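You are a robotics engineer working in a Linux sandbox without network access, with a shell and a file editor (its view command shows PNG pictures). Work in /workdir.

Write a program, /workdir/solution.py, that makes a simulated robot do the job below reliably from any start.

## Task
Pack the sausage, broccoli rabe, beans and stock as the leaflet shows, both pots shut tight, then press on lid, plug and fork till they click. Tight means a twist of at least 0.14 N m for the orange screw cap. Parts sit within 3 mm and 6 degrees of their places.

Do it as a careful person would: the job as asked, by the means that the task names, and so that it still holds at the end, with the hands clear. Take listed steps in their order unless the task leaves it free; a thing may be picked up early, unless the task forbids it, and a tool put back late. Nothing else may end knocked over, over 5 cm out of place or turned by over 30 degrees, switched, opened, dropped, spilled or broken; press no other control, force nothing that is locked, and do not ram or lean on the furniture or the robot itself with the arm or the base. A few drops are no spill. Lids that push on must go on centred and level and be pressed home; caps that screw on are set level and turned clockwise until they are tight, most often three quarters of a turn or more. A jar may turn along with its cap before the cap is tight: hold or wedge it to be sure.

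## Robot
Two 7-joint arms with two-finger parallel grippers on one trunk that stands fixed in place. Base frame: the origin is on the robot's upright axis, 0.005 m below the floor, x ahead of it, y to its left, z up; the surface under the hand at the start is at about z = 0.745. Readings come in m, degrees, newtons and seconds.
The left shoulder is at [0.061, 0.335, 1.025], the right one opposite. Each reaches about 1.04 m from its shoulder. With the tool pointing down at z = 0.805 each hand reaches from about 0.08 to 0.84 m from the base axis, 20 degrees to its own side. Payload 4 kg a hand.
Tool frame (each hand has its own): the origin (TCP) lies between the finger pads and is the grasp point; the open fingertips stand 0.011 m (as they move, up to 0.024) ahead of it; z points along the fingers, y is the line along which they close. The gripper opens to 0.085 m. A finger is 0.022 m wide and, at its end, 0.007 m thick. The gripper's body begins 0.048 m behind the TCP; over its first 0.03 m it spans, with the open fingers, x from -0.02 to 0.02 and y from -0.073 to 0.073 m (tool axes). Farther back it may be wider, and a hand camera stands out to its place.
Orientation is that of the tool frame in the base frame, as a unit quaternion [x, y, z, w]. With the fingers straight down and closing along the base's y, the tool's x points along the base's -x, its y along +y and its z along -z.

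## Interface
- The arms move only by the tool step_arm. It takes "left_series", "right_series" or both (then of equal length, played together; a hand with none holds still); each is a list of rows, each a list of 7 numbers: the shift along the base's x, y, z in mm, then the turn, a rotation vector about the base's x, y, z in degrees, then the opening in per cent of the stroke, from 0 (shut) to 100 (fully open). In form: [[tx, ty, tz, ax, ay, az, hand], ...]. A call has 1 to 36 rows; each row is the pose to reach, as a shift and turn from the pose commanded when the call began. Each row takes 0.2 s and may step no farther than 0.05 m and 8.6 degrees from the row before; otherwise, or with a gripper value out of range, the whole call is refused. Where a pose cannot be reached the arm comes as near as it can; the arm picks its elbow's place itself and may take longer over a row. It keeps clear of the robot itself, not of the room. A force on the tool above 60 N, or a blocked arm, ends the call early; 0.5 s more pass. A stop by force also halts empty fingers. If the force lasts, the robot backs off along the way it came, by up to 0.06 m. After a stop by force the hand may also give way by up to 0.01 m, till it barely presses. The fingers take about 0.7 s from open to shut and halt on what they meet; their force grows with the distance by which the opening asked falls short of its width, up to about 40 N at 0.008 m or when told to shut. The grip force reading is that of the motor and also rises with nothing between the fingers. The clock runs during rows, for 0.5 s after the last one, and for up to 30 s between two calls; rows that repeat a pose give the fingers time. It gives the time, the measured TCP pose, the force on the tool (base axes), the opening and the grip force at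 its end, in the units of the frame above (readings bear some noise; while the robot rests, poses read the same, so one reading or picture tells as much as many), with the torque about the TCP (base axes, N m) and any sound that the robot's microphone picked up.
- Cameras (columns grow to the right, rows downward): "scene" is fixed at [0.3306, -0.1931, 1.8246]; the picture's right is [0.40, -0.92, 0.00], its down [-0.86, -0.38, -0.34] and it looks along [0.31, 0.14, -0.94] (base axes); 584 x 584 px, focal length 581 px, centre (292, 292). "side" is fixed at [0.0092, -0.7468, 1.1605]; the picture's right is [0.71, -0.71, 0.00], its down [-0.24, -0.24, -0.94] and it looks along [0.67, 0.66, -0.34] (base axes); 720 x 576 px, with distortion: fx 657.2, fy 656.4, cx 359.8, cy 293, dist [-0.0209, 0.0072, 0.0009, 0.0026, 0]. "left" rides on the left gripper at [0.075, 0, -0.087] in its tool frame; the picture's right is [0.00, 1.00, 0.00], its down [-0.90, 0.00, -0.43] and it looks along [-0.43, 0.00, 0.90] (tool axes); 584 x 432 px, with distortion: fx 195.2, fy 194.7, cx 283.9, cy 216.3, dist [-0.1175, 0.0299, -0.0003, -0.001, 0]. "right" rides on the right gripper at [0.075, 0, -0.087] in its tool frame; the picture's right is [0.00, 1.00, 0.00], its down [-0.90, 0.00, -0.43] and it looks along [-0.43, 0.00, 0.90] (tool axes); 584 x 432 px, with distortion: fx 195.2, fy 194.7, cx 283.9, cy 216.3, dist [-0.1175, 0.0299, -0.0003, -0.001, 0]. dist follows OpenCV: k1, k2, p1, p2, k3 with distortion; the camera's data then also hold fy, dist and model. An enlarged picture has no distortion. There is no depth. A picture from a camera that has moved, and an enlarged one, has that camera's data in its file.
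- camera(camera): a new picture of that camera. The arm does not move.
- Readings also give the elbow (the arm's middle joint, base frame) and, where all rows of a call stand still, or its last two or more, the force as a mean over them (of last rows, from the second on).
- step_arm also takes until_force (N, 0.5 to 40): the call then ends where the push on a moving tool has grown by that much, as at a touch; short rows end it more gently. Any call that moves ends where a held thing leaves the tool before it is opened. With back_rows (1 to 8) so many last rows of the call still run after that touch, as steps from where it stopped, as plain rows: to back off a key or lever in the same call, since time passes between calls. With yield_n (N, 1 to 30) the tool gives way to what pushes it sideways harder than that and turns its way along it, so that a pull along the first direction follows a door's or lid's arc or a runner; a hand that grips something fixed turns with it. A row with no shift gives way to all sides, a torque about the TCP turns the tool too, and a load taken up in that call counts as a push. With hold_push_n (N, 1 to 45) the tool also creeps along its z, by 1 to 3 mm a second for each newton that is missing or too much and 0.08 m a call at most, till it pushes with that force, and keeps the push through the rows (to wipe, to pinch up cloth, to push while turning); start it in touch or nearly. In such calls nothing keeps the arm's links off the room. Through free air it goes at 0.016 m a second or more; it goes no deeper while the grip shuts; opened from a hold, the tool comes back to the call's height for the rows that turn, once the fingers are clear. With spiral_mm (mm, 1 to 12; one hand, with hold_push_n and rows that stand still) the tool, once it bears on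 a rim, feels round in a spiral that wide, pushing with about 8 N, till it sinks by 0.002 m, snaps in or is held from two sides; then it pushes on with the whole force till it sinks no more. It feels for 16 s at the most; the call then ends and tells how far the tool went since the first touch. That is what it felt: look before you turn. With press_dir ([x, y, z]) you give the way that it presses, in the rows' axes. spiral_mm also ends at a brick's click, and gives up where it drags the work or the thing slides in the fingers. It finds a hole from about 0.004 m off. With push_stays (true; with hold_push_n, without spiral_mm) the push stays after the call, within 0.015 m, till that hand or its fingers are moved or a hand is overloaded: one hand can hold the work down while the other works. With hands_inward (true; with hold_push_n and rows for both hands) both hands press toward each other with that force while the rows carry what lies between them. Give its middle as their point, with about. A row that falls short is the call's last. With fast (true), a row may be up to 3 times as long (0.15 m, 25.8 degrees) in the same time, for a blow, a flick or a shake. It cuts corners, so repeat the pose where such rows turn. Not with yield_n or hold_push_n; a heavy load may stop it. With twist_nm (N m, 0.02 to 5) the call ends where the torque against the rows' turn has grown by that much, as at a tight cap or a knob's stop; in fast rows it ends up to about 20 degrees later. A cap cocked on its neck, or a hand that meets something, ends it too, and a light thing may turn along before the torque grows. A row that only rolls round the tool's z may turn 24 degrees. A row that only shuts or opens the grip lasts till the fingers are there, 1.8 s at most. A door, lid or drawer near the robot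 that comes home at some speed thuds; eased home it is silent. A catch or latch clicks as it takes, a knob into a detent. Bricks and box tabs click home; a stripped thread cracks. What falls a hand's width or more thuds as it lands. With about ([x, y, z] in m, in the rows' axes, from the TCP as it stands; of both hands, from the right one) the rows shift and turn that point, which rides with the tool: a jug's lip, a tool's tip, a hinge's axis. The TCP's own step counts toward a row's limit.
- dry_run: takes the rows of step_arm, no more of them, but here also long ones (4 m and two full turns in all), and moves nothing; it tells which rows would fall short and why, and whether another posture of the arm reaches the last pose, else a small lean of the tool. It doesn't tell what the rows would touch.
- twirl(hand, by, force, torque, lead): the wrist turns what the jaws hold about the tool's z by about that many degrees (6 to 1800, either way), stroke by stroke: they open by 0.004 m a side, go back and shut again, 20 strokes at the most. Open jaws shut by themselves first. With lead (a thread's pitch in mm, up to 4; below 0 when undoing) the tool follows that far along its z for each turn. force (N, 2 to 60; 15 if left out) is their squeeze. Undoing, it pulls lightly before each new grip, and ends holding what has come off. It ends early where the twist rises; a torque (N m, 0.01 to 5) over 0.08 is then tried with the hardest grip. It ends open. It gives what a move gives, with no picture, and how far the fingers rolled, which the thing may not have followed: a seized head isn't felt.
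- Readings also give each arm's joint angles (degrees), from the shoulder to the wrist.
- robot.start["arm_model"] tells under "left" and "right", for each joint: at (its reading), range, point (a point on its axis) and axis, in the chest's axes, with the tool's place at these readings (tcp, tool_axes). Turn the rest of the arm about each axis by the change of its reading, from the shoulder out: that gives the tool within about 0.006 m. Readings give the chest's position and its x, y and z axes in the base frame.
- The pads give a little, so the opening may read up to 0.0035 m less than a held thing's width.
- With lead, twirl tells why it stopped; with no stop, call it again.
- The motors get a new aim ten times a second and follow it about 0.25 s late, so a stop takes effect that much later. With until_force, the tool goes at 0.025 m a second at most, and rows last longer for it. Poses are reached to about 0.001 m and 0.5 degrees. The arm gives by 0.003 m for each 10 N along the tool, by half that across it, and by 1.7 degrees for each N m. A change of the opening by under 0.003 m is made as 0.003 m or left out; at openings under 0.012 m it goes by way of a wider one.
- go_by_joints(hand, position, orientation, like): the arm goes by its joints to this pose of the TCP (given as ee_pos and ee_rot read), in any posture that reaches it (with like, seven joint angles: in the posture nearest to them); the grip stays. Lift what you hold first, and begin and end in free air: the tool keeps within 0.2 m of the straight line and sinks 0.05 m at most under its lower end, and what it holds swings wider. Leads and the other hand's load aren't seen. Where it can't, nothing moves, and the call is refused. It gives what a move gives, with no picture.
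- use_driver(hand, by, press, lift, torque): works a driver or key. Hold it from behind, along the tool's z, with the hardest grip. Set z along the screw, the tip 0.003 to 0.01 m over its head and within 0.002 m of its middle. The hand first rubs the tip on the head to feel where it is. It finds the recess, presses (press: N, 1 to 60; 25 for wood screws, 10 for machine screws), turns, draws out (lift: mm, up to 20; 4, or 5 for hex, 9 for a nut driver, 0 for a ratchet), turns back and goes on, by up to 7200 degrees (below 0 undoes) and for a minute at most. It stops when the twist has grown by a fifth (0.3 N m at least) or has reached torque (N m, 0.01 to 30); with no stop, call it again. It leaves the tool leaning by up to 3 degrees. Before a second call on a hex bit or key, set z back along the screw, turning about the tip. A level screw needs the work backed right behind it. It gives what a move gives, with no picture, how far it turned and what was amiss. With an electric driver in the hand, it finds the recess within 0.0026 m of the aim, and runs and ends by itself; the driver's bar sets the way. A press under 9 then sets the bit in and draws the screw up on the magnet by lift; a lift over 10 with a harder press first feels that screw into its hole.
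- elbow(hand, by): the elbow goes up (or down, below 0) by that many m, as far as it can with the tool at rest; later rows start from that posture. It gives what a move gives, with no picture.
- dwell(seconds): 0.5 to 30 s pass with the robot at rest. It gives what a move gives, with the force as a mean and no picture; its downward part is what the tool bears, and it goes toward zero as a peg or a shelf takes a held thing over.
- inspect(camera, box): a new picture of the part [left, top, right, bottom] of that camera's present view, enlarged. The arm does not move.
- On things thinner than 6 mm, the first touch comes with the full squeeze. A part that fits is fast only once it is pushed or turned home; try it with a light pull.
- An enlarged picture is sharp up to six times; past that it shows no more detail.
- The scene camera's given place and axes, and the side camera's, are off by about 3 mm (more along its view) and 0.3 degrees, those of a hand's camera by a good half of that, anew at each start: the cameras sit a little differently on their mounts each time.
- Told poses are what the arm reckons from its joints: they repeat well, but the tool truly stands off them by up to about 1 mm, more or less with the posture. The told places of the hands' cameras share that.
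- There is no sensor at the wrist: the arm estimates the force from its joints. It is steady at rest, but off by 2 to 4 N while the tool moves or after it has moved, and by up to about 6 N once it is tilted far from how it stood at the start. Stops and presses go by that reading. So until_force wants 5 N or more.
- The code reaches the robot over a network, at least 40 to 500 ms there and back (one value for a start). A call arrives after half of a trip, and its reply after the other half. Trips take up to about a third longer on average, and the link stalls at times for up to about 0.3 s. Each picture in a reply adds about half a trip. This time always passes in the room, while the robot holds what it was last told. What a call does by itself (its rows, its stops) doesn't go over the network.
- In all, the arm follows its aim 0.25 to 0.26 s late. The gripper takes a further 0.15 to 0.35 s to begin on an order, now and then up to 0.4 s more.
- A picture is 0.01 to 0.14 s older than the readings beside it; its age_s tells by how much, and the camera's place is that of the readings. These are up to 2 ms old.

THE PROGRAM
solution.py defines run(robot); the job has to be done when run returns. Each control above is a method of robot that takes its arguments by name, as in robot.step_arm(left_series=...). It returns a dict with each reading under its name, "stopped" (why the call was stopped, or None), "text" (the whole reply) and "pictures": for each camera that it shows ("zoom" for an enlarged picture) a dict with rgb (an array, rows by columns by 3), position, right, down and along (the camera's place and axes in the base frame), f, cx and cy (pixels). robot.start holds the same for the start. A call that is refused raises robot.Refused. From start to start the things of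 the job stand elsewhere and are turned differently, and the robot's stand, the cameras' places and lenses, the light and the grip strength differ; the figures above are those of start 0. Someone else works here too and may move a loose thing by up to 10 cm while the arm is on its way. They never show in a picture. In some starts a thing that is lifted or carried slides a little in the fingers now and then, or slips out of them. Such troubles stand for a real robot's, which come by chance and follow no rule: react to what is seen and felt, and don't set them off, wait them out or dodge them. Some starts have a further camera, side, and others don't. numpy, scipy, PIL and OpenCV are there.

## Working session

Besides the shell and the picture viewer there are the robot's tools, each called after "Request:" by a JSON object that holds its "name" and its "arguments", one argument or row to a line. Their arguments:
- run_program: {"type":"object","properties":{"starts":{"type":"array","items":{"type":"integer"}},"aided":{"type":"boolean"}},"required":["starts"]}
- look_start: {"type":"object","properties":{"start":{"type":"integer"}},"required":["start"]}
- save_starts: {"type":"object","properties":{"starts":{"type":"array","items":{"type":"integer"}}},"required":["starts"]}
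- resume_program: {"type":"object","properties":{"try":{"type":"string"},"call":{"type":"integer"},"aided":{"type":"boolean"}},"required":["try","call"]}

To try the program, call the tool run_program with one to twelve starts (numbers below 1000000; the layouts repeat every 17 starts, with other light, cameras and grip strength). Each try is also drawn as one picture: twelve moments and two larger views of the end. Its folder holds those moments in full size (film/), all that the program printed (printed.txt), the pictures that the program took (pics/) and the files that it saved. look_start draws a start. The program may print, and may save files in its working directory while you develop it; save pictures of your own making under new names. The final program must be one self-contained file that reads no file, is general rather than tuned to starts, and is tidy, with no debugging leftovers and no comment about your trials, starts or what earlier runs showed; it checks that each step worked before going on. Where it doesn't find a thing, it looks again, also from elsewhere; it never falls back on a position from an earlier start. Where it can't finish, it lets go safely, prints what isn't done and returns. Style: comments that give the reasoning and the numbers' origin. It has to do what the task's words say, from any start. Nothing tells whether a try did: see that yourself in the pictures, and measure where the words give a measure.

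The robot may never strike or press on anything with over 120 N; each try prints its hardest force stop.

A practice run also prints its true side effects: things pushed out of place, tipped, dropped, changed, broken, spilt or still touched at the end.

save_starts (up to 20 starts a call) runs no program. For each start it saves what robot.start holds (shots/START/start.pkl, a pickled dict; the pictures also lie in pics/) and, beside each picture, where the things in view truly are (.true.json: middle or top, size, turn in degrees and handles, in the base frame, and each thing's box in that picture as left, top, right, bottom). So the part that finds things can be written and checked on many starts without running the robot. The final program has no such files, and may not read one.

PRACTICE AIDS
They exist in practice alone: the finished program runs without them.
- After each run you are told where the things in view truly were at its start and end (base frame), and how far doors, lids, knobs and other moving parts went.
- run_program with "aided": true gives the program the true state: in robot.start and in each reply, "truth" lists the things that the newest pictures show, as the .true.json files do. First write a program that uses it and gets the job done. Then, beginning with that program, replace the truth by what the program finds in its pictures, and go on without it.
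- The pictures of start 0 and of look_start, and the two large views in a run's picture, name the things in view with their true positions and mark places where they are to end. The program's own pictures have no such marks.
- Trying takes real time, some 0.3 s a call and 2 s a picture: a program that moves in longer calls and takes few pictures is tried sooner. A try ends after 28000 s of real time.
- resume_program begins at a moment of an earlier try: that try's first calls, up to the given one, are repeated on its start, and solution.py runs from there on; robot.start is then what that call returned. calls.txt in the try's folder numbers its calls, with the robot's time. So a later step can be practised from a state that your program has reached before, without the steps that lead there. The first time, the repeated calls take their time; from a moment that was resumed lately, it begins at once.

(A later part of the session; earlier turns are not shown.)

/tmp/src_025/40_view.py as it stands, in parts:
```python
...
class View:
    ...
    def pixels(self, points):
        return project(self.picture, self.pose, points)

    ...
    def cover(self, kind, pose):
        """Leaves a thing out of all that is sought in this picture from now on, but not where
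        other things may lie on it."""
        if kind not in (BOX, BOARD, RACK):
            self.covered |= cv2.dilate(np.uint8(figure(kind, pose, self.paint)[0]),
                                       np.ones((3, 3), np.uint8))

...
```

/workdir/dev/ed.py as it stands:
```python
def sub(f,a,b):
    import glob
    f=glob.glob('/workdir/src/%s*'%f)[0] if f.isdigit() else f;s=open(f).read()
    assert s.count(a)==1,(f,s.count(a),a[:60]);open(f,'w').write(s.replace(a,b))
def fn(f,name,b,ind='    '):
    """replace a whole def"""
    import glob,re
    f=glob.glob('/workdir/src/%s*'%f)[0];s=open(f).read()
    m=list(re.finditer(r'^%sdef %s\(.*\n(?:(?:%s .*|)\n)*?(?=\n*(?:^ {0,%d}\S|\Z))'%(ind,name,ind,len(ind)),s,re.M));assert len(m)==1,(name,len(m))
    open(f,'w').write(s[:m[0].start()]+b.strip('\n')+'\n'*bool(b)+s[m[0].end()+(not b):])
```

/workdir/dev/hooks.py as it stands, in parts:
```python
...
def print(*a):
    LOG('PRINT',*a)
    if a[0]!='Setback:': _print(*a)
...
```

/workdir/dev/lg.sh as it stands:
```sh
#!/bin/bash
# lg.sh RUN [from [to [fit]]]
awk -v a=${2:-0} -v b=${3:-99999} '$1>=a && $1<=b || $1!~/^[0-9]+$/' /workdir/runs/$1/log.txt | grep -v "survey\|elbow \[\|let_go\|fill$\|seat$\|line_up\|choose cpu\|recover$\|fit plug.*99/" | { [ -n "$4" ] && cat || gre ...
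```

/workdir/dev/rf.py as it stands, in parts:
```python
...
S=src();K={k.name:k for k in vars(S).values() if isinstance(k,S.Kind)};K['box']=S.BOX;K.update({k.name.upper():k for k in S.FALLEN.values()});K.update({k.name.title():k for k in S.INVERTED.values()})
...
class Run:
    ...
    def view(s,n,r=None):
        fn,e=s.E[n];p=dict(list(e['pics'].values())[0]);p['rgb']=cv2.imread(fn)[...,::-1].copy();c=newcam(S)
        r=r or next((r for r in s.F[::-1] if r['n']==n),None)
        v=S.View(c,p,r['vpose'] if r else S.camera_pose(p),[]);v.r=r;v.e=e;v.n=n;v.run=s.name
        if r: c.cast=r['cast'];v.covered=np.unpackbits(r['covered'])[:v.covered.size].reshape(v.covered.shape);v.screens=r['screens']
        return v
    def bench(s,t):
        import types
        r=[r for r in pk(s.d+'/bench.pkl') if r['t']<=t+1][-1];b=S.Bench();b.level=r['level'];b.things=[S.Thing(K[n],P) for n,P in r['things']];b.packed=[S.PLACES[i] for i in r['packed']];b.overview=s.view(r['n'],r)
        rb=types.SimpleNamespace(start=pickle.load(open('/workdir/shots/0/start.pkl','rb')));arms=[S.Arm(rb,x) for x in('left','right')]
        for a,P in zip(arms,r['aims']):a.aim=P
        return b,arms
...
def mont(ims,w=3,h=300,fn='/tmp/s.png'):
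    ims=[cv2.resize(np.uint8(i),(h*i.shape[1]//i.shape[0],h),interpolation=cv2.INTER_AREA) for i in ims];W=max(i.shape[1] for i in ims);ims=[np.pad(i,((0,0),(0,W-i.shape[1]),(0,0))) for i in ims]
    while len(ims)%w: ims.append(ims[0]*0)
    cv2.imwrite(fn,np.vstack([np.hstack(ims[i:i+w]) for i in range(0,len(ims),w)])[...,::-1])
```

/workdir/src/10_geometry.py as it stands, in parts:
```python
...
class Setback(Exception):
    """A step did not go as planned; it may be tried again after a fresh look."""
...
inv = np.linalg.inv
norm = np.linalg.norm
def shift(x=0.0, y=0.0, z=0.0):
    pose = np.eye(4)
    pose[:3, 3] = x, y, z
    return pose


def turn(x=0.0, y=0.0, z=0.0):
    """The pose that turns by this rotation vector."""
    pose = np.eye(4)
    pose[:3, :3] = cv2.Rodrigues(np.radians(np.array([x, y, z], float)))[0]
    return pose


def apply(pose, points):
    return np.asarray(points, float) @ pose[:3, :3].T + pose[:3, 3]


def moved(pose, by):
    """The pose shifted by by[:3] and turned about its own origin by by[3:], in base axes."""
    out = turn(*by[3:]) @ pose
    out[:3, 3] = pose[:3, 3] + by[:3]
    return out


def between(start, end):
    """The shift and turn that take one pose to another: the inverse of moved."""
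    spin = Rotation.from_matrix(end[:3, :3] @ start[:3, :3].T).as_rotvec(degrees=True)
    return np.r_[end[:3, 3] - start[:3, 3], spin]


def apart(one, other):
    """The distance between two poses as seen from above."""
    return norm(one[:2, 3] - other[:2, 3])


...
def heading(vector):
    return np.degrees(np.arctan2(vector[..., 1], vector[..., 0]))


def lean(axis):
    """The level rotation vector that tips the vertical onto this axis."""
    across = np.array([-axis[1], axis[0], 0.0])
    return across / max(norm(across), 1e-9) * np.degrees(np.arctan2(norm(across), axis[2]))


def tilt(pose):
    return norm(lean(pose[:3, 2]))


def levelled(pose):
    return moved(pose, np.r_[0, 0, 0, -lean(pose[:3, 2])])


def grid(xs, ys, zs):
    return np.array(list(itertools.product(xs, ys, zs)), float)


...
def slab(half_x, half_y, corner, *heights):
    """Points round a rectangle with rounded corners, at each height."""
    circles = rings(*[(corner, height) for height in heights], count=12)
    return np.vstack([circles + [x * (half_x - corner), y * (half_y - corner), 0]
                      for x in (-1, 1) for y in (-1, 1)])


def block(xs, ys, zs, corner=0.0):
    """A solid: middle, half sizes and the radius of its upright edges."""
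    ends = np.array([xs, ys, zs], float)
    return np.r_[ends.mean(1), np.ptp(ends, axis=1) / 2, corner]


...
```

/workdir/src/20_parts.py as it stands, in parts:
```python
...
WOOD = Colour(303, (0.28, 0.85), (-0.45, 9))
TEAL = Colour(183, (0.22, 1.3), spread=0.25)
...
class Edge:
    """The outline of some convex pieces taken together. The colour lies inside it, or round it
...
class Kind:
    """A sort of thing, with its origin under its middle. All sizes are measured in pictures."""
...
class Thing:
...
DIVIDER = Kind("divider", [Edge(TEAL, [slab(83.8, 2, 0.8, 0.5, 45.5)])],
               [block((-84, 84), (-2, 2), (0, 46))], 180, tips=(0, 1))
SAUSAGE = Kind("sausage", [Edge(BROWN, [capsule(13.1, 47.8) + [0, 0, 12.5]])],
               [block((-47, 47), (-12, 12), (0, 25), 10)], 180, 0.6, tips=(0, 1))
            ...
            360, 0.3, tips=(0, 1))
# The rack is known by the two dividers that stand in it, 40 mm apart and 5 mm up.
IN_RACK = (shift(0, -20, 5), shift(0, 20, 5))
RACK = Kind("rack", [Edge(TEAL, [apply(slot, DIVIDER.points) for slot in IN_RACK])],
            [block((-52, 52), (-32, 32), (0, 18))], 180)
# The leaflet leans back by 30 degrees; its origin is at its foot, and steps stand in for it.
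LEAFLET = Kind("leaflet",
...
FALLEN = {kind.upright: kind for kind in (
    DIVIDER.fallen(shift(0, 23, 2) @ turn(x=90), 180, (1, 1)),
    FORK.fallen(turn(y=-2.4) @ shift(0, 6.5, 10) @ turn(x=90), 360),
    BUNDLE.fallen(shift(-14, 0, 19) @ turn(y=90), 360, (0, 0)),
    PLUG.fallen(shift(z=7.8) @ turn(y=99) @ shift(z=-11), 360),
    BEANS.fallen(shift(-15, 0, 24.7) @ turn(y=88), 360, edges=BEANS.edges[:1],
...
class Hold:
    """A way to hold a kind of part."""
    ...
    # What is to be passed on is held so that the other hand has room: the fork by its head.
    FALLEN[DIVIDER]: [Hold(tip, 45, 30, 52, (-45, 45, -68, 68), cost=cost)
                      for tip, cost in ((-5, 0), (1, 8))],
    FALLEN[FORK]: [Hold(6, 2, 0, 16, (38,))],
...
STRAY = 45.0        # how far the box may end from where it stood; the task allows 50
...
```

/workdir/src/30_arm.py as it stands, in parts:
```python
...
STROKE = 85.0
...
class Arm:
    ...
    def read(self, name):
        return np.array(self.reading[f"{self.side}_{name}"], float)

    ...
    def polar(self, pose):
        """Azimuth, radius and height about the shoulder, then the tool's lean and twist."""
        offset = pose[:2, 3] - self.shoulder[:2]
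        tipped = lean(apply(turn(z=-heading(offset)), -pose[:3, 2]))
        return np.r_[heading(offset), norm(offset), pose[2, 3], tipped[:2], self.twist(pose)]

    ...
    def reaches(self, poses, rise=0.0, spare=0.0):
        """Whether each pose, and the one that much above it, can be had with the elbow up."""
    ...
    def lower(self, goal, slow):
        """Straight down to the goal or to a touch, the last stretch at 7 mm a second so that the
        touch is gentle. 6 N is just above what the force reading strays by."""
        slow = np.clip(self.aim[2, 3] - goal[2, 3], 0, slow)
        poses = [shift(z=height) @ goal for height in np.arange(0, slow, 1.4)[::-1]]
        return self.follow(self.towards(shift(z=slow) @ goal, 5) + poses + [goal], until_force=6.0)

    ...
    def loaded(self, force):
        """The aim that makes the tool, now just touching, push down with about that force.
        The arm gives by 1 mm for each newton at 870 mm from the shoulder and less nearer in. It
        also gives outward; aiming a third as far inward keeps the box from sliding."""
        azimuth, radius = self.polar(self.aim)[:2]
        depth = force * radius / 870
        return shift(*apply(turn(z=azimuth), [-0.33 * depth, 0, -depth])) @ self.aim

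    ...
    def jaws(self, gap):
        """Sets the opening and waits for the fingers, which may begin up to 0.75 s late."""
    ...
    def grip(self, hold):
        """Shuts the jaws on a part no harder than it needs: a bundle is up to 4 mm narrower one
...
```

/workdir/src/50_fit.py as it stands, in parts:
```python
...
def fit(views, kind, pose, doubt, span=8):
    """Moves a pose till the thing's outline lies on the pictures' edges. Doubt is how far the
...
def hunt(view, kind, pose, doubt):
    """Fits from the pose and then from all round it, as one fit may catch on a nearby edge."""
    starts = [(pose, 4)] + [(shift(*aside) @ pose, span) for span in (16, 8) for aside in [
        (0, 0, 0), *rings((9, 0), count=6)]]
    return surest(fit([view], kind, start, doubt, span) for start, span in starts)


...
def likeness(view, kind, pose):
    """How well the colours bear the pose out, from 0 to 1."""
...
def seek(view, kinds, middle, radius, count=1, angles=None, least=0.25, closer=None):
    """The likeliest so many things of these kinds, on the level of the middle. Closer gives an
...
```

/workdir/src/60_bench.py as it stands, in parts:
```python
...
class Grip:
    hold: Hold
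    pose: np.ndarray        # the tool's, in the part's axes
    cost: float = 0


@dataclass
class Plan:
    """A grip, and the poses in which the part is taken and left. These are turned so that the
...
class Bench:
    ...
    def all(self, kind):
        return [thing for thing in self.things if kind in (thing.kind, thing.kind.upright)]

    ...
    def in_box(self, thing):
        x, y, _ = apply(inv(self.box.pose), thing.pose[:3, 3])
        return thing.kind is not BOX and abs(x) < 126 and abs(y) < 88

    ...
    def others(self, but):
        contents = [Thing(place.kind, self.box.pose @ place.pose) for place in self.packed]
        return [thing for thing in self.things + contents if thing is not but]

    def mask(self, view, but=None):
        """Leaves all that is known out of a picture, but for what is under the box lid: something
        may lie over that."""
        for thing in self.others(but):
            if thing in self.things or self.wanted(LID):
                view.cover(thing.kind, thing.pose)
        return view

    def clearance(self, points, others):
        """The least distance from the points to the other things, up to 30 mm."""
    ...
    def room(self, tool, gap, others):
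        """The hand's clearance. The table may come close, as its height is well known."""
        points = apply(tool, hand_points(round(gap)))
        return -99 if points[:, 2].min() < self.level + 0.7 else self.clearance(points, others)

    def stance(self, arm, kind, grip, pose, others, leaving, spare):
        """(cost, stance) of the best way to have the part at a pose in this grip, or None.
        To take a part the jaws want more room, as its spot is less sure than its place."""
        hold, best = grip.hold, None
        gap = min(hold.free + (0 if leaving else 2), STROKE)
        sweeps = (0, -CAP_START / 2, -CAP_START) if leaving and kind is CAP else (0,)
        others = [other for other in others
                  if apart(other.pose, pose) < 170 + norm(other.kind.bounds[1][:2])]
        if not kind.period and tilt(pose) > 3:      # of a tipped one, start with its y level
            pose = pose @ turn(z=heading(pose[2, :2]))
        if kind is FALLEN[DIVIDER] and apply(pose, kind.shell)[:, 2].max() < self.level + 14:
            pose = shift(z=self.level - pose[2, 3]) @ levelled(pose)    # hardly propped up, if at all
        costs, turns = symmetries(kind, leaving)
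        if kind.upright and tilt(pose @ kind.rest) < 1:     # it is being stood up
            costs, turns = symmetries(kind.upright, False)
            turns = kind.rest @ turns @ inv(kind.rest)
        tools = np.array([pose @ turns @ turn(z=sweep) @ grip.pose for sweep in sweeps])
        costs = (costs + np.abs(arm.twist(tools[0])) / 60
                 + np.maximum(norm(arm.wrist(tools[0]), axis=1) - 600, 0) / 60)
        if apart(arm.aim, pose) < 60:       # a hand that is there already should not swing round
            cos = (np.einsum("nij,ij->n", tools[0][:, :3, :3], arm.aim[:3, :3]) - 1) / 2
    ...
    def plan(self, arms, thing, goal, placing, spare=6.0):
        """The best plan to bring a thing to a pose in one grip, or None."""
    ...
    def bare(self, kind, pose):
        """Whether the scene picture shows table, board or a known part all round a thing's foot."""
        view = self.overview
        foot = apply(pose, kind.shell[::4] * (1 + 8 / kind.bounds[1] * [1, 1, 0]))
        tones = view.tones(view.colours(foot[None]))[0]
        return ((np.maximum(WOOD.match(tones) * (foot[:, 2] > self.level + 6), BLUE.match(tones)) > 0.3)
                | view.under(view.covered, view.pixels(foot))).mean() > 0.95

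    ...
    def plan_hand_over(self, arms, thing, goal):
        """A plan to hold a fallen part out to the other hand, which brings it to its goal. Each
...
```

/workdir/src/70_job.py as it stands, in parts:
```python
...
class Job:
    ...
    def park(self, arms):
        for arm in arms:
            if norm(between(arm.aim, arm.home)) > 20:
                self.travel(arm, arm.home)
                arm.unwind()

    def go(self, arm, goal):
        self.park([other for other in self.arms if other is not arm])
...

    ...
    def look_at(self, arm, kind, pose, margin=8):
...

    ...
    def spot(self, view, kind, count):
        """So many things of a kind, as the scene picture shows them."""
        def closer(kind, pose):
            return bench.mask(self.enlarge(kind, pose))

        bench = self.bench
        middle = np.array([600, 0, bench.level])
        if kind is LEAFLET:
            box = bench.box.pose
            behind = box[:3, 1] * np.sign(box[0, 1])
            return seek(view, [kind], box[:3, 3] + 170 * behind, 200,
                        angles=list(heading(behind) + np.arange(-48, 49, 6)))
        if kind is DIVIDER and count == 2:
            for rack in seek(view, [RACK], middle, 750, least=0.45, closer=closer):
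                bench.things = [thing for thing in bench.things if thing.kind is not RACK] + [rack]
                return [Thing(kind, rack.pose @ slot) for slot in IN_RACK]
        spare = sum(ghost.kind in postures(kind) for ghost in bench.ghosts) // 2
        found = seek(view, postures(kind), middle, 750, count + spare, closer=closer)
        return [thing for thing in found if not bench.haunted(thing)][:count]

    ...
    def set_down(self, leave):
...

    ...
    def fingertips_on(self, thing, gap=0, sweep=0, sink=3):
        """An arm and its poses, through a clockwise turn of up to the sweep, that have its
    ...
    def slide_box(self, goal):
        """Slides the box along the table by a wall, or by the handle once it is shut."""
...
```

```bash
cd /workdir/dev && cat > tr.py <<'E'
"""tr.py RUN t0 t1 names: true poses whenever they change, and the hand in drags"""
from rf import *
R=Run(sys.argv[1]);t0,t1=map(float,sys.argv[2:4]);last={}
for e in R.L:
    t=e['reading']['time_s']
    if not t0<=t<=t1: continue
    if e['tag'] in sys.argv[4:] and e['name']=='step_arm':
        s='left' if 'left_series' in e['args'] else 'right';r=e['reading'];print('%4.0f   hand'%t,np.array(r[s+'_ee_pos'])*1000,np.array(r[s+'_wrist_force']),'gap %.1f'%(r[s+'_finger_gap']*1000),'F',r[s+'_gripper_force'],'stop' if 'stopped' in e['text'] else '')
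    for x in e['truth'] or []:
        if any(a in x['name'] for a in sys.argv[4:]):
            c=np.r_[np.array(x['centre'])*1000,x['tilt']];L=last.setdefault(x['name'],[])
            if all(S.norm(c-o)>1.6 for o in L[-3:]): L.append(c);print('%4.0f #%d'%(t,e['n']),x['name'],c,x['yaw'])
E
python tr.py 028_start0 340 520 supper divider drag; python tr.py 028_start2 200 300 divider drag
```

```text
 341 #170 supper box [692. -80. 773.   0.] -100.0
 341 #170 divider [646. -36. 760.  90.] -166.0
 341 #170 divider [ 683. -133.  772.    0.] 80.0
 394   hand [645.4 -34.6 848.8] [ 0.9 -1.1 -0.5] gap 85.2 F 0.0 
 396   hand [645.4 -34.7 848.7] [ 0.8 -1.1 -0.4] gap 0.0 F 32.4 
 397   hand [645.4 -34.7 848.7] [ 0.7 -1.1 -0.6] gap 0.0 F 32.1 
 402   hand [645.6 -34.8 786.7] [ 0.6 -2.   0.4] gap 0.0 F 32.1 stop
 403   hand [645.5 -34.9 786.6] [-0.1 -2.3  7.7] gap 0.0 F 30.1 
 405   hand [665.9 -53.9 786.6] [-1.3  0.9  6.9] gap 0.0 F 30.3 
 405 #195 supper box [707. -95. 773.   0.] -100.0
 405 #195 divider [664. -53. 760.  90.] -101.0
 405 #195 divider [ 698. -148.  772.    0.] 80.0
 407   hand [664.5 -56.9 840.4] [ 1.4 -0.7 -0.3] gap 0.0 F 32.3 
 430   hand [663.5 -51.8 848.8] [ 0.2 -0.6 -0.9] gap 85.2 F 0.0 
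 432   hand [663.4 -51.8 848.7] [ 0.4 -0.6 -0.9] gap 0.0 F 32.0 
 433   hand [663.4 -51.8 848.7] [ 0.2 -0.5 -0.9] gap 0.0 F 32.2 
 438   hand [663.6 -52.4 786.5] [-0.1 -0.6  1. ] gap 0.0 F 32.0 stop
 439   hand [663.5 -52.4 786.4] [ 0.  -1.   7.5] gap 0.0 F 29.3 
 441   hand [654.3 -43.1 786.6] [ 2.5 -2.8  6.9] gap 0.0 F 30.0 
 441 #208 supper box [702. -91. 773.   0.] -100.0
 441 #208 divider [655. -44. 760.  90.] -102.0
 441 #208 divider [ 693. -144.  772.    0.] 80.0
 443   hand [651.2 -42.1 840.7] [ 0.4 -1.  -0.3] gap 0.0 F 31.9 
 464   hand [655.4 -42.9 848. ] [ 0.9 -0.8 -1. ] gap 84.9 F 0.1 
 466   hand [655.3 -42.9 848.1] [ 1.  -0.9 -1. ] gap 0.0 F 32.0 
 467   hand [655.3 -42.9 848.1] [ 0.9 -0.8 -1. ] gap 0.0 F 31.8 
 472   hand [655.8 -42.7 786.7] [ 0.7 -0.6  1.1] gap 0.0 F 30.2 stop
 473   hand [655.8 -42.7 786.6] [ 0.9 -0.9  7.9] gap 0.0 F 29.6 
 474   hand [669.2 -44.7 786.7] [-0.5 -0.3  7. ] gap 0.0 F 29.4 
 474 #221 supper box [710. -94. 773.   0.] -101.0
 474 #221 divider [668. -46. 760.  90.] 153.0
 474 #221 divider [ 700. -146.  772.    0.] 79.0
 476   hand [668.5 -47.2 841. ] [ 0.7 -0.3 -0.7] gap 0.0 F 32.0 
 496   hand [668.3 -45.8 850.4] [ 0.4 -0.9  0.4] gap 85.2 F 0.1 
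 498   hand [668.2 -45.7 850.6] [ 0.4 -1.   0.6] gap 0.0 F 31.9 
 499   hand [668.2 -45.7 850.6] [ 0.5 -1.   0.5] gap 0.0 F 32.1 
 504   hand [668.6 -45.5 786.7] [ 0.8 -0.5  1. ] gap 0.0 F 30.1 stop
 506   hand [668.5 -45.5 786.7] [ 0.7 -0.9  7.9] gap 0.0 F 30.2 
 507   hand [680.7 -47.2 786.8] [-1.9 -0.2  7.4] gap 0.0 F 30.2 
 507 #234 supper box [720. -97. 773.   0.] -103.0
 507 #234 divider [679. -49. 760.  90.] -105.0
 507 #234 divider [ 709. -149.  772.    0.] 77.0
 509   hand [680.4 -49.6 840.2] [ 1.2 -0.3 -0.3] gap 0.0 F 31.7 
 208   hand [ 250.1  649.9 1000. ] [ 0.9 -1.  -1.1] gap 11.9 F 0.1 
 208 #106 divider [557. 146. 768.   0.] 97.0
 208 #106 divider [447. 161. 757.  52.] 7.0
 216   hand [ 577.3 -134.4  887.7] [ 0.3  0.4 -1.5] gap 60.5 F 0.0 
 219   hand [444.7 160.7 844. ] [ 1.3  1.6 -1.8] gap 60.5 F 0.0 
 222   hand [444.8 160.6 844.2] [ 0.5  2.1 -3. ] gap 0.0 F 27.8 
 223   hand [444.7 160.6 844.2] [ 0.4  2.  -3. ] gap 0.0 F 27.9 
 228   hand [444.7 161.2 777.4] [-0.4  2.5 -1.2] gap 0.0 F 27.8 stop
 228 #112 divider [443. 159. 743.  90.] 154.0
 229   hand [443.6 160.5 776.1] [1.  2.3 4.1] gap 0.0 F 27.4 
 231   hand [419.4 168.3 772.2] [ 0.4  0.4 -1. ] gap 0.0 F 27.7 
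 231 #114 divider [555. 147. 768.   0.] 97.0
 231 #114 divider [441. 159. 743.  90.] -175.0
 233   hand [419.6 168.5 832.3] [ 2.5  2.6 -1.8] gap 0.0 F 27.5 
 272   hand [442.  158.  830.2] [-0.1 -0.2  0.5] gap 85.3 F 0.1 
 275   hand [442.1 158.  830.5] [-0.4 -0.1  0.6] gap 0.0 F 28.9 
 276   hand [442.1 158.  830.5] [-0.2 -0.2  0.7] gap 0.0 F 28.5 
 280   hand [442.1 157.5 769. ] [-0.2 -0.5  1.2] gap 0.0 F 29.1 stop
 282   hand [442.1 157.6 768.9] [-0.1  0.3  8.6] gap 0.0 F 26.2 
 284   hand [421.  167.4 768.6] [ 2.5 -0.6  7.8] gap 0.0 F 25.8 
 284 #132 divider [420. 169. 743.  90.] 9.0
 286   hand [417.3 168.4 824.9] [ 0.8 -0.2 -0.7] gap 0.0 F 29.3 
```

```bash
cd /workdir/dev && ./lg.sh 028_start10 185 221 fit | tail -24; cat ../src/40_view.py | sed -n 1,147p
```

```text
 214 fit box #113 1 span 4 sup 0.25 d [-2.9 -4.3 0.8 0 0 -7.0] err [-90.2 -5.7 0.9] yaw 2 tilt 0/0
 214 fit box #113 1 span 16 sup 0.09 d [-2.2 5.6 0.3 0 0 3.4] err [-89.5 4.2 0.4] yaw 13 tilt 0/0
 214 fit box #113 1 span 16 sup 0.09 d [1.0 4.4 -0.1 0 0 3.4] err [-77.3 3.1 0.1] yaw 13 tilt 0/0
 214 fit box #113 1 span 16 sup 0.08 d [-0.3 -1.5 -0.1 0 0 3.3] err [-83.0 4.9 0.1] yaw 13 tilt 0/0
 214 fit box #113 1 span 16 sup 0.08 d [-0.6 -0.2 0.3 0 0 2.6] err [-92.4 6.2 0.4] yaw 12 tilt 0/0
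 214 fit box #113 1 span 16 sup 0.13 d [0.4 -0.6 0.2 0 0 -3.2] err [-95.9 -1.9 0.4] yaw 6 tilt 0/0
 214 fit box #113 1 span 16 sup 0.25 d [1.2 3.5 0.8 0 0 -7.1] err [-90.5 -5.6 1.0] yaw 2 tilt 0/0
 214 fit box #113 1 span 16 sup 0.22 d [-2.8 2.6 0.8 0 0 -7.1] err [-85.5 -6.6 0.9] yaw 2 tilt 0/0
 214 fit box #113 1 span 8 sup 0.25 d [-3.1 -4.3 0.8 0 0 -7.1] err [-90.4 -5.7 1.0] yaw 2 tilt 0/0
 214 fit box #113 1 span 8 sup 0.09 d [-0.9 4.8 0.1 0 0 3.0] err [-79.2 3.4 0.2] yaw 12 tilt 0/0
 214 fit box #113 1 span 8 sup 0.09 d [-0.1 -1.5 -0.1 0 0 3.2] err [-82.9 5.0 0.1] yaw 13 tilt 0/0
 214 fit box #113 1 span 8 sup 0.08 d [-0.5 -0.1 0.3 0 0 2.6] err [-92.3 6.3 0.4] yaw 12 tilt 0/0
 214 fit box #113 1 span 8 sup 0.13 d [-0.3 -0.9 0.3 0 0 -3.7] err [-96.6 -2.2 0.4] yaw 6 tilt 0/0
 214 fit box #113 1 span 8 sup 0.25 d [1.2 3.5 0.8 0 0 -7.1] err [-90.5 -5.6 1.0] yaw 2 tilt 0/0
 214 fit box #113 1 span 8 sup 0.22 d [-2.8 2.6 0.8 0 0 -7.1] err [-85.6 -6.6 0.9] yaw 2 tilt 0/0
 216 fit rate box #115 like 0.67 sup 0.61 score 0.74 err [6.0 -1.6 0.6] yaw -180 tilt 0/0
 219 fit divider #117 1 span 8 sup 0.9 d [0.1 0 -0.7 0 0.3 0] err [-0.5 -0.5 -2.1] tilt 1/179
 219 fit box #118 1 span 4 sup 0.42 d [-2.0 0.6 -0.8 0 0 -0.1] err [4.0 -1.0 -0.2] tilt 0/0
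 219 fit box #118 1 span 16 sup 0.93 d [-7.1 1.7 -0.8 0 0 -0.2] err [-1.0 0.1 -0.2] tilt 0/0
 220 fit divider #120 1 span 8 sup 0.89 d [0 -0.1 0 0 0.1 0] err [0.4 0.2 -2.0] tilt 0/179
 220 fit box #121 1 span 4 sup 0.93 d [0.1 0.1 0.3 0 0 0] err [-1.0 0.2 0.1] tilt 0/0
 220 PRINT Setback: the box is not where it was seen
 221 fit divider #123 1 span 8 sup 0.9 d [0.1 0 -0.1 0 0 0] err [0.5 0.1 -1.4] tilt 0/179
 221 set_down
# ------------------------------------------------------------------------------------- cameras

def camera_pose(picture):
    pose = shift(*np.array(picture["position"], float) * 1000)
    pose[:3, :3] = np.array([picture["right"], picture["down"], picture["along"]], float).T
    return pose


def project(picture, pose, points):
    """Where points fall in a picture; those behind the lens land far outside it."""
    x, y, depth = apply(inv(pose), points).T
    x, y = x / np.maximum(depth, 1e-3), y / np.maximum(depth, 1e-3)
    if picture.get("dist") is not None:
        k1, k2, p1, p2, k3 = picture["dist"]
        r2 = np.minimum(x * x + y * y, 9.0)
        radial = 1 + r2 * (k1 + r2 * (k2 + r2 * k3))
        x, y = (x * radial + 2 * p1 * x * y + p2 * (r2 + 2 * x * x),
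                y * radial + 2 * p2 * x * y + p1 * (r2 + 2 * y * y))
    pixels = np.c_[x * picture["f"] + picture["cx"],
                   y * picture.get("fy", picture["f"]) + picture["cy"]]
    return np.clip(pixels - 0.5, -2e4, 2e4)


def sample(image, pixels):
    return cv2.remap(image, np.float32(pixels), None, cv2.INTER_LINEAR,
                     borderMode=cv2.BORDER_REPLICATE)


class View:
    """A picture with the place of its camera."""

    def __init__(self, camera, picture, pose, covers):
        self.camera, self.picture = camera, picture
        self.screens = []       # (pose, solids) that may stand between the camera and a part
        self.contrast = 1.0     # what is left of it where the picture is taken through the lid
        self.place(pose)
        self.rgb = cv2.GaussianBlur(np.asarray(picture["rgb"], np.float32), (0, 0), 0.8)
        self.size = np.array(self.rgb.shape[1::-1])
        self.covered = cv2.dilate(self.paint(covers), np.ones((5, 5), np.uint8))
        self.table = np.ones_like(self.covered)     # where things are sought

    def place(self, pose):
        self.pose, self.eye = pose, pose[:3, 3]

    def pixels(self, points):
        return project(self.picture, self.pose, points)

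    def colours(self, points):
        """The picture at a sheet of points."""
        return sample(self.rgb, self.pixels(points.reshape(-1, 3)).reshape(*points.shape[:2], 2))

    def tones(self, colours):
        red, green, blue = np.moveaxis(np.log(colours + 8), -1, 0)     # 8 tames grain in the dark
        return np.stack([red - green, blue - green, green], -1) - self.camera.cast

    def paint(self, pieces):
        """A mask of the convex pieces."""
        mask = np.zeros(self.rgb.shape[:2], np.uint8)
        for piece in pieces:
            cv2.fillConvexPoly(mask, cv2.convexHull(np.int32(self.pixels(piece).round())), 1)
        return mask

    def under(self, mask, pixels):
        column, row = np.clip(pixels.round(), 0, self.size - 1).astype(int).T
        return mask[row, column] > 0

    def shows(self, pixels):
        inside = ((pixels > 2) & (pixels < self.size - 3)).all(1)
        return inside & ~self.under(self.covered, pixels)

    def screened(self, points):
        rays = (self.eye - points) / norm(self.eye - points, axis=1, keepdims=True)
        steps = (points[:, None] + np.arange(4, 75, 4)[:, None] * rays[:, None]).reshape(-1, 3)
        hidden = np.zeros(len(steps), bool)
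        for pose, solids in self.screens:
            hidden |= distance(apply(inv(pose), steps), solids) < 1
        return hidden.reshape(len(points), -1).any(1)

    def cover(self, kind, pose):
        """Leaves a thing out of all that is sought in this picture from now on, but not where
        other things may lie on it."""
        if kind not in (BOX, BOARD, RACK):
            self.covered |= cv2.dilate(np.uint8(figure(kind, pose, self.paint)[0]),
                                       np.ones((3, 3), np.uint8))

    def keep_to_table(self, level):
        """Leaves out what lies over 40 mm beyond the blue table top, such as other tables."""
        blue = np.uint8(BLUE.match(self.tones(cv2.blur(self.rgb, (5, 5)))) > 0.5)
        blue = cv2.morphologyEx(blue, cv2.MORPH_OPEN, np.ones((7, 7), np.uint8))
        _, labels, stats, _ = cv2.connectedComponentsWithStats(blue)
        areas = np.r_[0, stats[1:, cv2.CC_STAT_AREA]]
        self.table = np.zeros_like(blue)
        if areas.any():
            hull = cv2.convexHull(cv2.findNonZero(np.uint8(areas[labels] > areas.max() / 20)))
            margin = 40 * self.picture["f"] / (self.eye[2] - level)
            cv2.polylines(cv2.fillConvexPoly(self.table, hull, 1), [hull], True, 1, int(2 * margin))


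class Camera:
    """The scene camera, or the one on an arm's hand."""

    def __init__(self, robot, name, arm=None):
        self.robot, self.name, self.arm = robot, name, arm
        self.lens = robot.start["pictures"][name]
        self.mount = inv(self.carrier) @ camera_pose(self.lens)
        self.stood = self.carrier       # the carrier's pose at the last picture
        self.error = np.eye(4)          # takes the told place to the true one, in carrier axes
        self.cast = np.zeros(3)

    @property
    def carrier(self):
        return self.arm.pose if self.arm else np.eye(4)

    def look(self, points=None, margin=0.0):
        """A new picture; with points, one enlarged round them."""
        if points is None:
            picture = self.robot.camera(camera=self.name)["pictures"][self.name]
        else:
            pose = self.carrier @ self.mount
            size = np.array(np.shape(self.lens["rgb"])[1::-1])
            pixels = np.clip(project(self.lens, pose, points), 0, size)
            border = 2 * margin * self.lens["f"] / norm(points.mean(0) - pose[:3, 3])
            share = np.clip(((np.ptp(pixels, axis=0) + border) / size).max(), 1 / 6, 1)
            corner = np.clip((pixels.min(0) + pixels.max(0) - share * size) / 2,
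                             0, (1 - share) * size)
            box = [int(edge) for edge in (*corner, *(corner + share * size))]
            picture = self.robot.inspect(camera=self.name, box=box)["pictures"]["zoom"]
        # The picture is newer than the last reading, so it tells better where the hand rests.
        self.stood = camera_pose(picture) @ inv(self.mount)
        covers = hand_pieces(self.arm.gap) if self.arm else []
        return View(self, picture, self.stood @ self.error @ self.mount,
                    [apply(self.stood, piece) for piece in covers])

    def balance(self, view):
        """Takes this camera's colour cast and brightness from the table top, which is the bluest
        of the colours that fill much of a picture."""
        pixels = cv2.blur(view.rgb, (5, 5))[view.covered == 0][::23]
        offs = view.tones(pixels) - [-0.12, 0.08, 0]

        def like(off):
            return offs[norm(offs[:, :2] - off[:2], axis=1) < 0.035]

        common = [off for off in offs[::29] if len(like(off)) > 0.04 * len(offs)]
        off = max(common or offs[:1], key=lambda off: off[1] - off[0])
        for _ in range(5):
            off = np.median(like(off), axis=0)
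        self.cast = self.cast + off
```

```bash
cd /workdir/dev && cat > t5.py <<'E'
from rf import *
ims=[]
for run,n,t in(('028_start14',160,300),('028_start0',188,300),('028_start5',119,250)):
    R=Run(run);v=R.view(n);b,_=R.bench(t);P=b.all(S.RACK)[0].pose
    k=S.Kind('r',[S.Edge(S.WOOD,[S.slab(50,30,.5,0,5)]+[S.grid((-50,50),(y-3,y+3),(5,17)) for y in(-25,-15,15,25)])],[])
    for th in b.all(S.DIVIDER): v.cover(th.kind,th.pose)
    Q,s=S.hunt(v,k,P,S.FLAT);print(s,S.between(P,Q))
    im=cv2.resize(v.picture['rgb'],None,fx=3,fy=3,interpolation=cv2.INTER_CUBIC)
    for p in k.edges[0].pieces:
        for x in v.pixels(S.apply(Q,p)): cv2.circle(im,tuple(int(a) for a in x*3+1),2,(255,0,0),-1)
    c=np.int32(v.pixels(Q[None,:3,3])[0]*3);ims.append(im[max(c[1]-240,0):c[1]+220,max(c[0]-300,0):c[0]+300])
mont(ims,3,400)
E
python t5.py
```

```text
0.775 [-0.2  0.9 -0.1  0.  -0.  -0.6]
0.8571428571428571 [ 3.2  1.5 -0.1 -0.   0.   0.1]
0.8863636363636364 [11.2 -2.5 -0.2  0.  -0.  -0.1]
```

View /tmp/s.png

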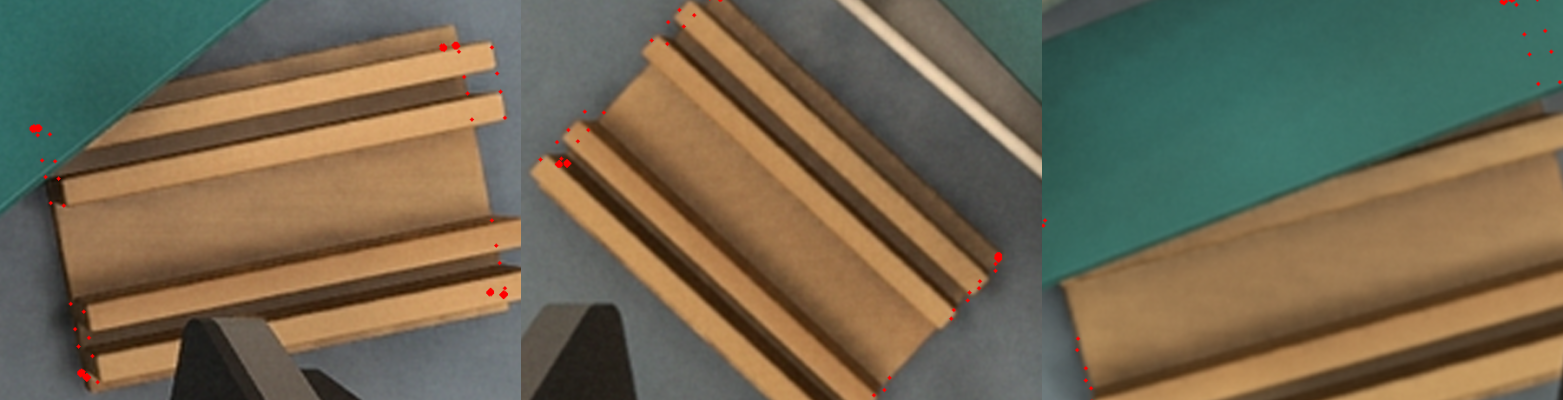

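```bash
cd /workdir/dev && cat > t5.py <<'E'
from rf import *
V=[]
for run,n,t in(('028_start14',160,300),('028_start0',188,300),('028_start5',119,250)):
    R=Run(run);v=R.view(n);b,_=R.bench(t);P=b.all(S.RACK)[0].pose
    for th in b.all(S.DIVIDER): v.cover(th.kind,th.pose)
    V.append((v,P))
for hy in(33,35,37):
  for h in(19,21,23,25):
    k=S.Kind('r',[S.Edge(S.WOOD,[S.slab(50,hy,.5,0,5)]+[S.grid((-50,50),(y-8,y+8),(5,h)) for y in(-20,20)])],[])
    print(hy,h,[(round(float(s),2),S.between(P,Q)[:2]) for v,P in V for Q,s in[S.hunt(v,k,P,S.FLAT)]])
E
OMP_NUM_THREADS=1 python t5.py
```

```text
33 19 [(0.58, array([1.2, 2.1])), (0.9, array([0.1, 2.2])), (0.6, array([-1. , -0.3]))]
33 21 [(0.62, array([1.5, 3.2])), (0.78, array([-0.1,  0.9])), (0.81, array([-0.5, -1.6]))]
33 23 [(0.62, array([1.8, 3.9])), (0.84, array([0.4, 2.7])), (0.81, array([12.5, -3.5]))]
33 25 [(0.62, array([ 0.5, -0.1])), (0.81, array([0.4, 2.9])), (0.83, array([13. , -3.6]))]
35 19 [(0.67, array([-0.8,  2.2])), (0.87, array([-1.6,  2.9])), (0.25, array([-1.8, -0.5]))]
35 21 [(0.47, array([-0.5,  3.5])), (0.79, array([-1.6,  3.1])), (0.28, array([ 0.4, -1.8]))]
35 23 [(0.46, array([-0.2,  4.8])), (0.79, array([-1.6,  3.3])), (0.29, array([ 0.6, -1.9]))]
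35 25 [(0.43, array([-1.3,  0.5])), (0.37, array([-3. , -3.3])), (0.28, array([ 0.7, -2. ]))]
37 19 [(0.38, array([-2.8,  2.9])), (0.47, array([-3.6,  3.4])), (0.31, array([ 3.1, -0.9]))]
37 21 [(0.36, array([-3.8, -1.2])), (0.45, array([-3.5,  3.6])), (0.27, array([ 0.4, -1.8]))]
37 23 [(0.34, array([-3.3,  0.8])), (0.45, array([-3.5,  3.8])), (0.31, array([ 6.5, -2.9]))]
37 25 [(0.34, array([-3.8, -1.2])), (0.48, array([-3.3,  4.5])), (0.31, array([ 1.4, -2.2]))]
```

```bash
cd /workdir/dev && cat > /tmp/e7.py <<'E'
import sys;sys.path.insert(0,'/workdir/dev')
from ed import *
sub('20','''# The rack is known by the two dividers that stand in it, 40 mm apart and 5 mm up.
IN_RACK = (shift(0, -20, 5), shift(0, 20, 5))
RACK = Kind("rack", [Edge(TEAL, [apply(slot, DIVIDER.points) for slot in IN_RACK])],
            [block((-52, 52), (-32, 32), (0, 18))], 180)
''','''# The rack is a plate with two pairs of rails. From afar it is known by the dividers in it.
IN_RACK = (shift(0, -20, 5), shift(0, 20, 5))
RACK = Kind("rack",
            [Edge(WOOD, [slab(50, 31.5, 0.5, 0, 5)]
                  + [apply(slot, slab(50, 8, 0.5, 0, 15)) for slot in IN_RACK])],
            [block((-51, 51), (-32, 32), (0, 5))]
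            + [block((-51, 51), (y - 8, y + 8), (0, 20)) for y in (-20, 20)], 180, 0.4)
FULL_RACK = Kind("rack", [Edge(TEAL, [apply(slot, DIVIDER.points) for slot in IN_RACK])],
                 RACK.solids, 180)
''')
sub('70','''            for rack in seek(view, [RACK], middle, 750, least=0.45, closer=closer):
''','''            for rack in seek(view, [FULL_RACK], middle, 750, least=0.45, closer=closer):
                rack.kind = RACK
''')
sub('20','''    cost: float = 0


HOLDS = {
    DIVIDER: [Hold(26, 3, 0, 12, (0, -25, 25))],''','''    feel: float = 0         # how much deeper the fingers go if they meet no ground
    cost: float = 0


HOLDS = {
    DIVIDER: [Hold(tip, 3, 0, 12, (0, -25, 25), cost=cost) for tip, cost in ((26, 0), (36, 12))],''')
sub('20','''    FALLEN[DIVIDER]: [Hold(tip, 45, 30, 52, (-45, 45, -68, 68), cost=cost)
                      for tip, cost in ((-5, 0), (1, 8))],''','''    FALLEN[DIVIDER]: [Hold(2, 44, 30, 50, (-45, 45, -68, 68, -79, 79), feel=8)],''')
sub('60','''        if kind is FALLEN[DIVIDER] and apply(pose, kind.shell)[:, 2].max() < self.level + 14:
            pose = shift(z=self.level - pose[2, 3]) @ levelled(pose)    # hardly propped up, if at all
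''','''        if kind is FALLEN[DIVIDER] and tilt(pose) < 36:
            # Level jaws get it by its edges even so, from the height of the lower one.
            low = apply(pose, grid([grip.pose[0, 3]], (-23, 23), [0]))[:, 2].min()
            pose = shift(z=max(low, self.level) - pose[2, 3]) @ levelled(pose)
''')
E
echo
```

```text
(no output)
```

```bash
cd /workdir/dev && python - <<'E'
s=open('/tmp/e7.py').read()
i=s.index("''','''        if kind is FALLEN[DIVIDER] and tilt(pose) < 36:")
s=s[:i]+"""''','''        if kind is FALLEN[DIVIDER] and abs(pose[2, 1]) < 0.6:
            # Up to that slope, level jaws get it by its edges, at the height of the lower one.
            pose = shift(z=-23 * abs(pose[2, 1])) @ pose @ turn(x=-heading(pose[2, [2, 1]]))
            pose[2, 3] += max(self.level - apply(pose, kind.shell)[:, 2].min(), 0)
''')
"""
s=s.replace("Hold(2, 44, 30, 50, (-45, 45, -68, 68, -79, 79), feel=8)","Hold(3, 44, 30, 49, (-45, 45, -68, 68, -79, 79), feel=9)")
s+=r"""
sub('70','''        arm.lower(thing.pose @ stance @ plan.grip.pose, 3)
        if not arm.grip(plan.grip.hold):
            raise Setback(f"the jaws missed the {kind.name}")
        self.load, self.in_hand = (arm, thing), inv(plan.grip.pose)
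        thing.pose, thing.examined = thing.pose @ stance, False
''','''        if hold.feel:       # the fingertips come down as the jaws shut
            arm.jaws(hold.free + 2)
        arm.lower(shift(z=-hold.feel) @ thing.pose @ stance @ plan.grip.pose, 3 + hold.feel)
        if not arm.grip(hold):
            raise Setback(f"the jaws missed the {kind.name}")
        thing.pose, thing.examined = thing.pose @ stance, False
        self.load, self.in_hand = (arm, thing), inv(arm.aim) @ thing.pose
''')
sub('70','''        tool, stance = plan.take @ plan.grip.pose, inv(thing.pose) @ plan.take
        arm.jaws(max((min(plan.grip.hold.free + more, STROKE) for more in (20, 12, 6, 2)),''','''        tool, stance, hold = plan.take @ plan.grip.pose, inv(thing.pose) @ plan.take, plan.grip.hold
        arm.jaws(max((min(hold.free + more, STROKE) for more in (20, 12, 6, 2)),''')
sub('70','''        self.go(giver, plan.leave @ plan.grip.pose)''','''        self.go(giver, plan.leave @ inv(self.in_hand))''')
sub('70','''            # Should it have to be put down again, the rack is where a divider can stand.
            spots = [spot for _, spot in self.bench.spots(thing, part)] if part is DIVIDER else []
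            thing.kind, thing.pose = part, (spots + [levelled(thing.pose)])[0]
''','''            thing.kind, thing.pose = part, levelled(thing.pose)
''')
sub('70','''                self.set_down(thing.pose)''','''                self.set_down(self.bench.refuge(arm, thing, Grip(arm.hold, inv(self.in_hand))))''')
sub('60','''    def relay(self, arms, thing, goal):''','''    def refuge(self, arm, thing, grip):
        \"\"\"Where a held thing can be put down: where it was taken, else on the nearest free spot.
        A divider would fall over anywhere but in its rack.\"\"\"
        spots = sorted((spot for _, spot in self.spots(thing, thing.kind)),
                       key=lambda spot: apart(spot, thing.pose))
        ways = (self.stance(arm, thing.kind, grip, pose, self.others(thing), True, 0)
                for pose in [thing.pose] * (thing.kind is not DIVIDER) + spots[:60])
        return next(filter(None, ways), (0, thing.pose))[1]

    def relay(self, arms, thing, goal):''')
sub('60','''                offer = (shift(min(x - 170, 520), np.clip(y, -120, 120), self.level + 150)
                         @ turn(x=-tilt(thing.kind.rest) / 2 * giver.outward) @ turn(z=end))
                held, tool = offer @ thing.kind.rest, offer @ first.grip.pose
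''','''                askew = inv(first.take) @ thing.pose        # how it leans between the jaws
                slope = lean(askew[:3, 2])
                offer = (shift(min(x - 170, 520), np.clip(y, -120, 120), self.level + 150)
                         @ turn(x=-tilt(thing.kind.rest) / 2 * giver.outward) @ turn(z=end)
                         @ turn(*-slope / 2))
                held = offer @ shift(*askew[:3, 3]) @ turn(*slope) @ thing.kind.rest
                tool = offer @ first.grip.pose
''')
fn('60','way_out','''
    def way_out(self, arms, thing, arm, tool):
        \"\"\"The shortest shift along its ground, with the tool on top of it, after which a thing
        that is hemmed in can be taken; else the one that gives it most room. What may roll goes
        lengthwise only. The rack is light enough to be pushed ahead a little, if it has to be.\"\"\"
        def after(way):
            return [Thing(RACK, shift(*way * pushed) @ other.pose) if other.kind is RACK else other
                    for other in self.others(thing)]

        kind, shell = thing.kind, apply(shift(z=2) @ thing.pose, thing.kind.shell)
        rolls = kind is SAUSAGE or kind.period and kind.upright and not kind.upright.period
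        tight, ways = min(self.clearance(shell, self.others(thing)), 1) - 1.5, []
        for (far, pushed), side in itertools.product(
                ((15, 0), (30, 0), (50, 0), (15, 1), (30, 1), (STRAY, 1), (75, 0), (110, 0)),
                range(0, 360, 180 if rolls else 30)):
            way = apply(turn(z=heading(thing.pose[:3, 0]) + side), [far, 0, 0])
            end = shift(*way * 0.9) @ thing.pose
            flat = shift(z=self.level - end[2, 3]) @ levelled(end)
            if self.clearance(apply(flat, kind.shell), after(way)) > 0:     # it comes off its prop
                end = flat
            if (arm.reaches(shift(*way) @ tool)
                    and (self.in_box(thing) or far <= STRAY or self.bare(kind, end))
                    and not any(pushed and apart(shift(*way) @ rack.pose, rack.home) > STRAY + 4
                                for rack in self.all(RACK))
                    and all(self.clearance(shell + part, after(part)) > tight
                            and self.room(shift(*part) @ tool, 0, after(part)) > -1
                            for part in np.linspace(way, way / 4, 4))):
                if any(self.stance(hand, kind, grip, end, after(way), False, 10)
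                       for grip in grips(kind, True) for hand in arms):
                    return way
                ways.append((self.clearance(shell + way + [0, 0, 20], after(way)) - far / 10, way))
        return max(ways, key=lambda pair: pair[0], default=(0, None))[1]
''')
sub('20','''    corrections: int = 0    # how often it was to be set right in its place
''','''    corrections: int = 0    # how often it was to be set right in its place
    home: np.ndarray = None     # where it stood before the robot moved it out of the way
''')
sub('70','''                rack.kind = RACK
''','''                rack.kind, rack.home = RACK, rack.pose
''')
sub('70','''        self.box_home = None        # where the box stood before the robot drew it nearer
''','')
sub('70','''            self.box_home = bench.box.pose if self.box_home is None else self.box_home
''','''            bench.box.home = bench.box.pose if bench.box.home is None else bench.box.home
''')
fn('70','put_box_back','''
    def put_box_back(self):
        box = self.bench.box
        if box.home is not None:
            off = between(box.home, box.pose)
            excess = max(norm(off[:2]) / STRAY, abs(off[5]) / 26)
            if excess > 1:
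                self.slide_box(moved(box.home, off * 0.8 / excess))
                return False
        self.park(self.arms)
        return True
''')
sub('70','''        They hold better than the table does, so 4 N will do, which no food minds.\"\"\"''','''        They hold better than its ground does, so 2.5 N will do; more would take the box along.\"\"\"''')
sub('70','arm.loaded(4 if soft else 8)','arm.loaded(2.5)')
sub('70','self.fingertips_on(thing, sink=1)','self.fingertips_on(thing, sink=-2)')
sub('70','''        thing.kind, thing.pose, thing.odd, thing.examined = kind, pose, False, True
''','''        thing.kind, thing.pose, thing.odd, thing.examined = kind, pose, False, True
        for rack in bench.all(RACK):        # it may have been pushed
            if apart(rack.pose, pose) < 120:
                view = bench.mask(self.look_at(arm, RACK, rack.pose, 50))
                seen = seek(view, [RACK], rack.pose[:3, 3], 60, least=0.45)
                rack.pose = seen[0].pose if seen else rack.pose
''')
"""
open('/tmp/e7.py','w').write(s)
E
python /tmp/e7.py; cat > t5.py <<'E'
from rf import *
import time
for run,t in(('028_start5',250),('028_start7',230),('028_start14',300),('028_start0',380),('028_start13',150),('028_start13',175),('028_start2',207),('028_start10',330),('026_start6',200),('026_start3',178)):
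    b,arms=Run(run).bench(t)
    for r in b.all(S.RACK): r.kind=S.RACK;r.home=r.pose
    for r in b.things:
        if r.kind.name=='rack': r.kind=S.RACK;r.home=r.pose
    for th in b.all(S.DIVIDER):
      pl=[p for p in S.PLACES if p.kind is S.DIVIDER and p not in b.packed][0];t0=time.time();p=b.plan_hand_over(arms,th,b.box.pose@pl.pose) if th.kind.upright else b.plan(arms,th,b.box.pose@pl.pose,True)
      print(run,bool(th.kind.upright),'%.0f'%S.tilt(th.pose),'%.1fs'%(time.time()-t0),p and (p.arm.side,round(p.cost),p.arm.polar(p.leave@p.grip.pose),p.then and p.then.arm.polar(p.then.take@p.then.grip.pose)),end=' ')
      if not p:
        try:
          j=S.Job.__new__(S.Job);j.bench=b;j.arms=arms;arm,(tool,)=j.fingertips_on(th,sink=-2);print(b.way_out(arms,th,arm,tool),'%.1fs'%(time.time()-t0),end='')
        except S.Setback as e: print(e,end='')
      print()
for run,n,t in(('028_start14',160,300),('028_start0',188,300),('028_start5',119,250),('028_start3',207,391),('028_start7',140,230),('028_start13',88,175)):
    R=Run(run);v=R.view(n);b,_=R.bench(t);P=[r for r in b.things if r.kind.name=='rack'][0].pose
    for th in b.all(S.DIVIDER): v.cover(th.kind,th.pose)
    print(run,[(S.between(P,x.pose),S.likeness(v,S.RACK,x.pose),S.fit([v],S.RACK,x.pose,S.FLAT,4)[1]) for x in S.seek(v,[S.RACK],P[:3,3],60,least=.2)])
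E
OMP_NUM_THREADS=1 python t5.py
```

```text
028_start5 True 25 0.1s ('right', 17, array([ 49. , 563.3, 904.7, -18.9, -49.9, -62.7]), array([-24.8, 507. , 913.5, -29.4, -13.6,  24.8])) 
028_start7 True 30 0.1s ('left', 9, array([-32.6, 421.2, 903.7, -50.4, -32.2,  32.6]), array([ 42.6, 589.4, 912.2,  44.1, -40.5, -42.6])) 
028_start14 True 26 0.1s ('left', 8, array([-46.5, 602.5, 911.5, -21.9, -23. ,  46.5]), array([ 22.7, 525.6, 923.1,  29.3, -12.3, -22.7])) 
028_start0 True 6 0.1s None [-10.7  10.5   0. ] 0.6s
028_start13 False 0 0.0s ('left', 3, array([-15.3, 687.4, 786.8,   0. ,   0. ,  26.2]), None) 
028_start13 False 0 0.0s ('left', 3, array([-15.3, 687.4, 786.8,   0. ,   0. ,  26.2]), None) 
028_start13 True 24 0.1s None [-10.3  10.9   0. ] 0.5s
028_start13 False 1 0.1s ('left', 20, array([-15.3, 687.4, 796.8,   0. ,   0. ,  26.2]), None) 
028_start2 True 43 0.0s None [-27.9  10.9   0. ] 1.3s
028_start10 True 27 0.1s ('left', 19, array([-31.5, 592. , 913.5, -26.9, -16.5,  31.5]), array([ 38. , 535.8, 925.1,  -9.5, -52.1, -51.4])) 
026_start6 True 46 0.1s ('right', 10, array([ 57.4, 512.8, 910.4,  24.2, -37.9, -57.4]), array([-29.2, 393.9, 913.3, -39.3, -21.9,  29.2])) 
026_start3 True 0 0.1s None [-36.9  25.7   0. ] 2.5s
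028_start14 [(array([-0.8,  3. ,  0. ,  0. ,  0. , -0.6]), np.float32(0.76008993), np.float64(0.4745762711864407))]
028_start0 [(array([-0. ,  2.6, -0. ,  0. ,  0. ,  0.3]), np.float32(0.7686558), np.float64(0.3409090909090909))]
028_start5 [(array([-0.8, -1.5,  0. ,  0. ,  0. , -0. ]), np.float32(0.8355153), np.float64(0.8043478260869565))]
028_start3 [(array([-23.9,   4.9,   0. ,   0. ,   0. ,  -2.3]), np.float32(0.7162224), np.float64(0.8085106382978723))]
028_start7 [(array([-4. , -3.2,  0. , -0. ,  0. ,  0. ]), np.float64(0.5785917829257214), np.float64(0.8876404494382022))]
028_start13 []
```

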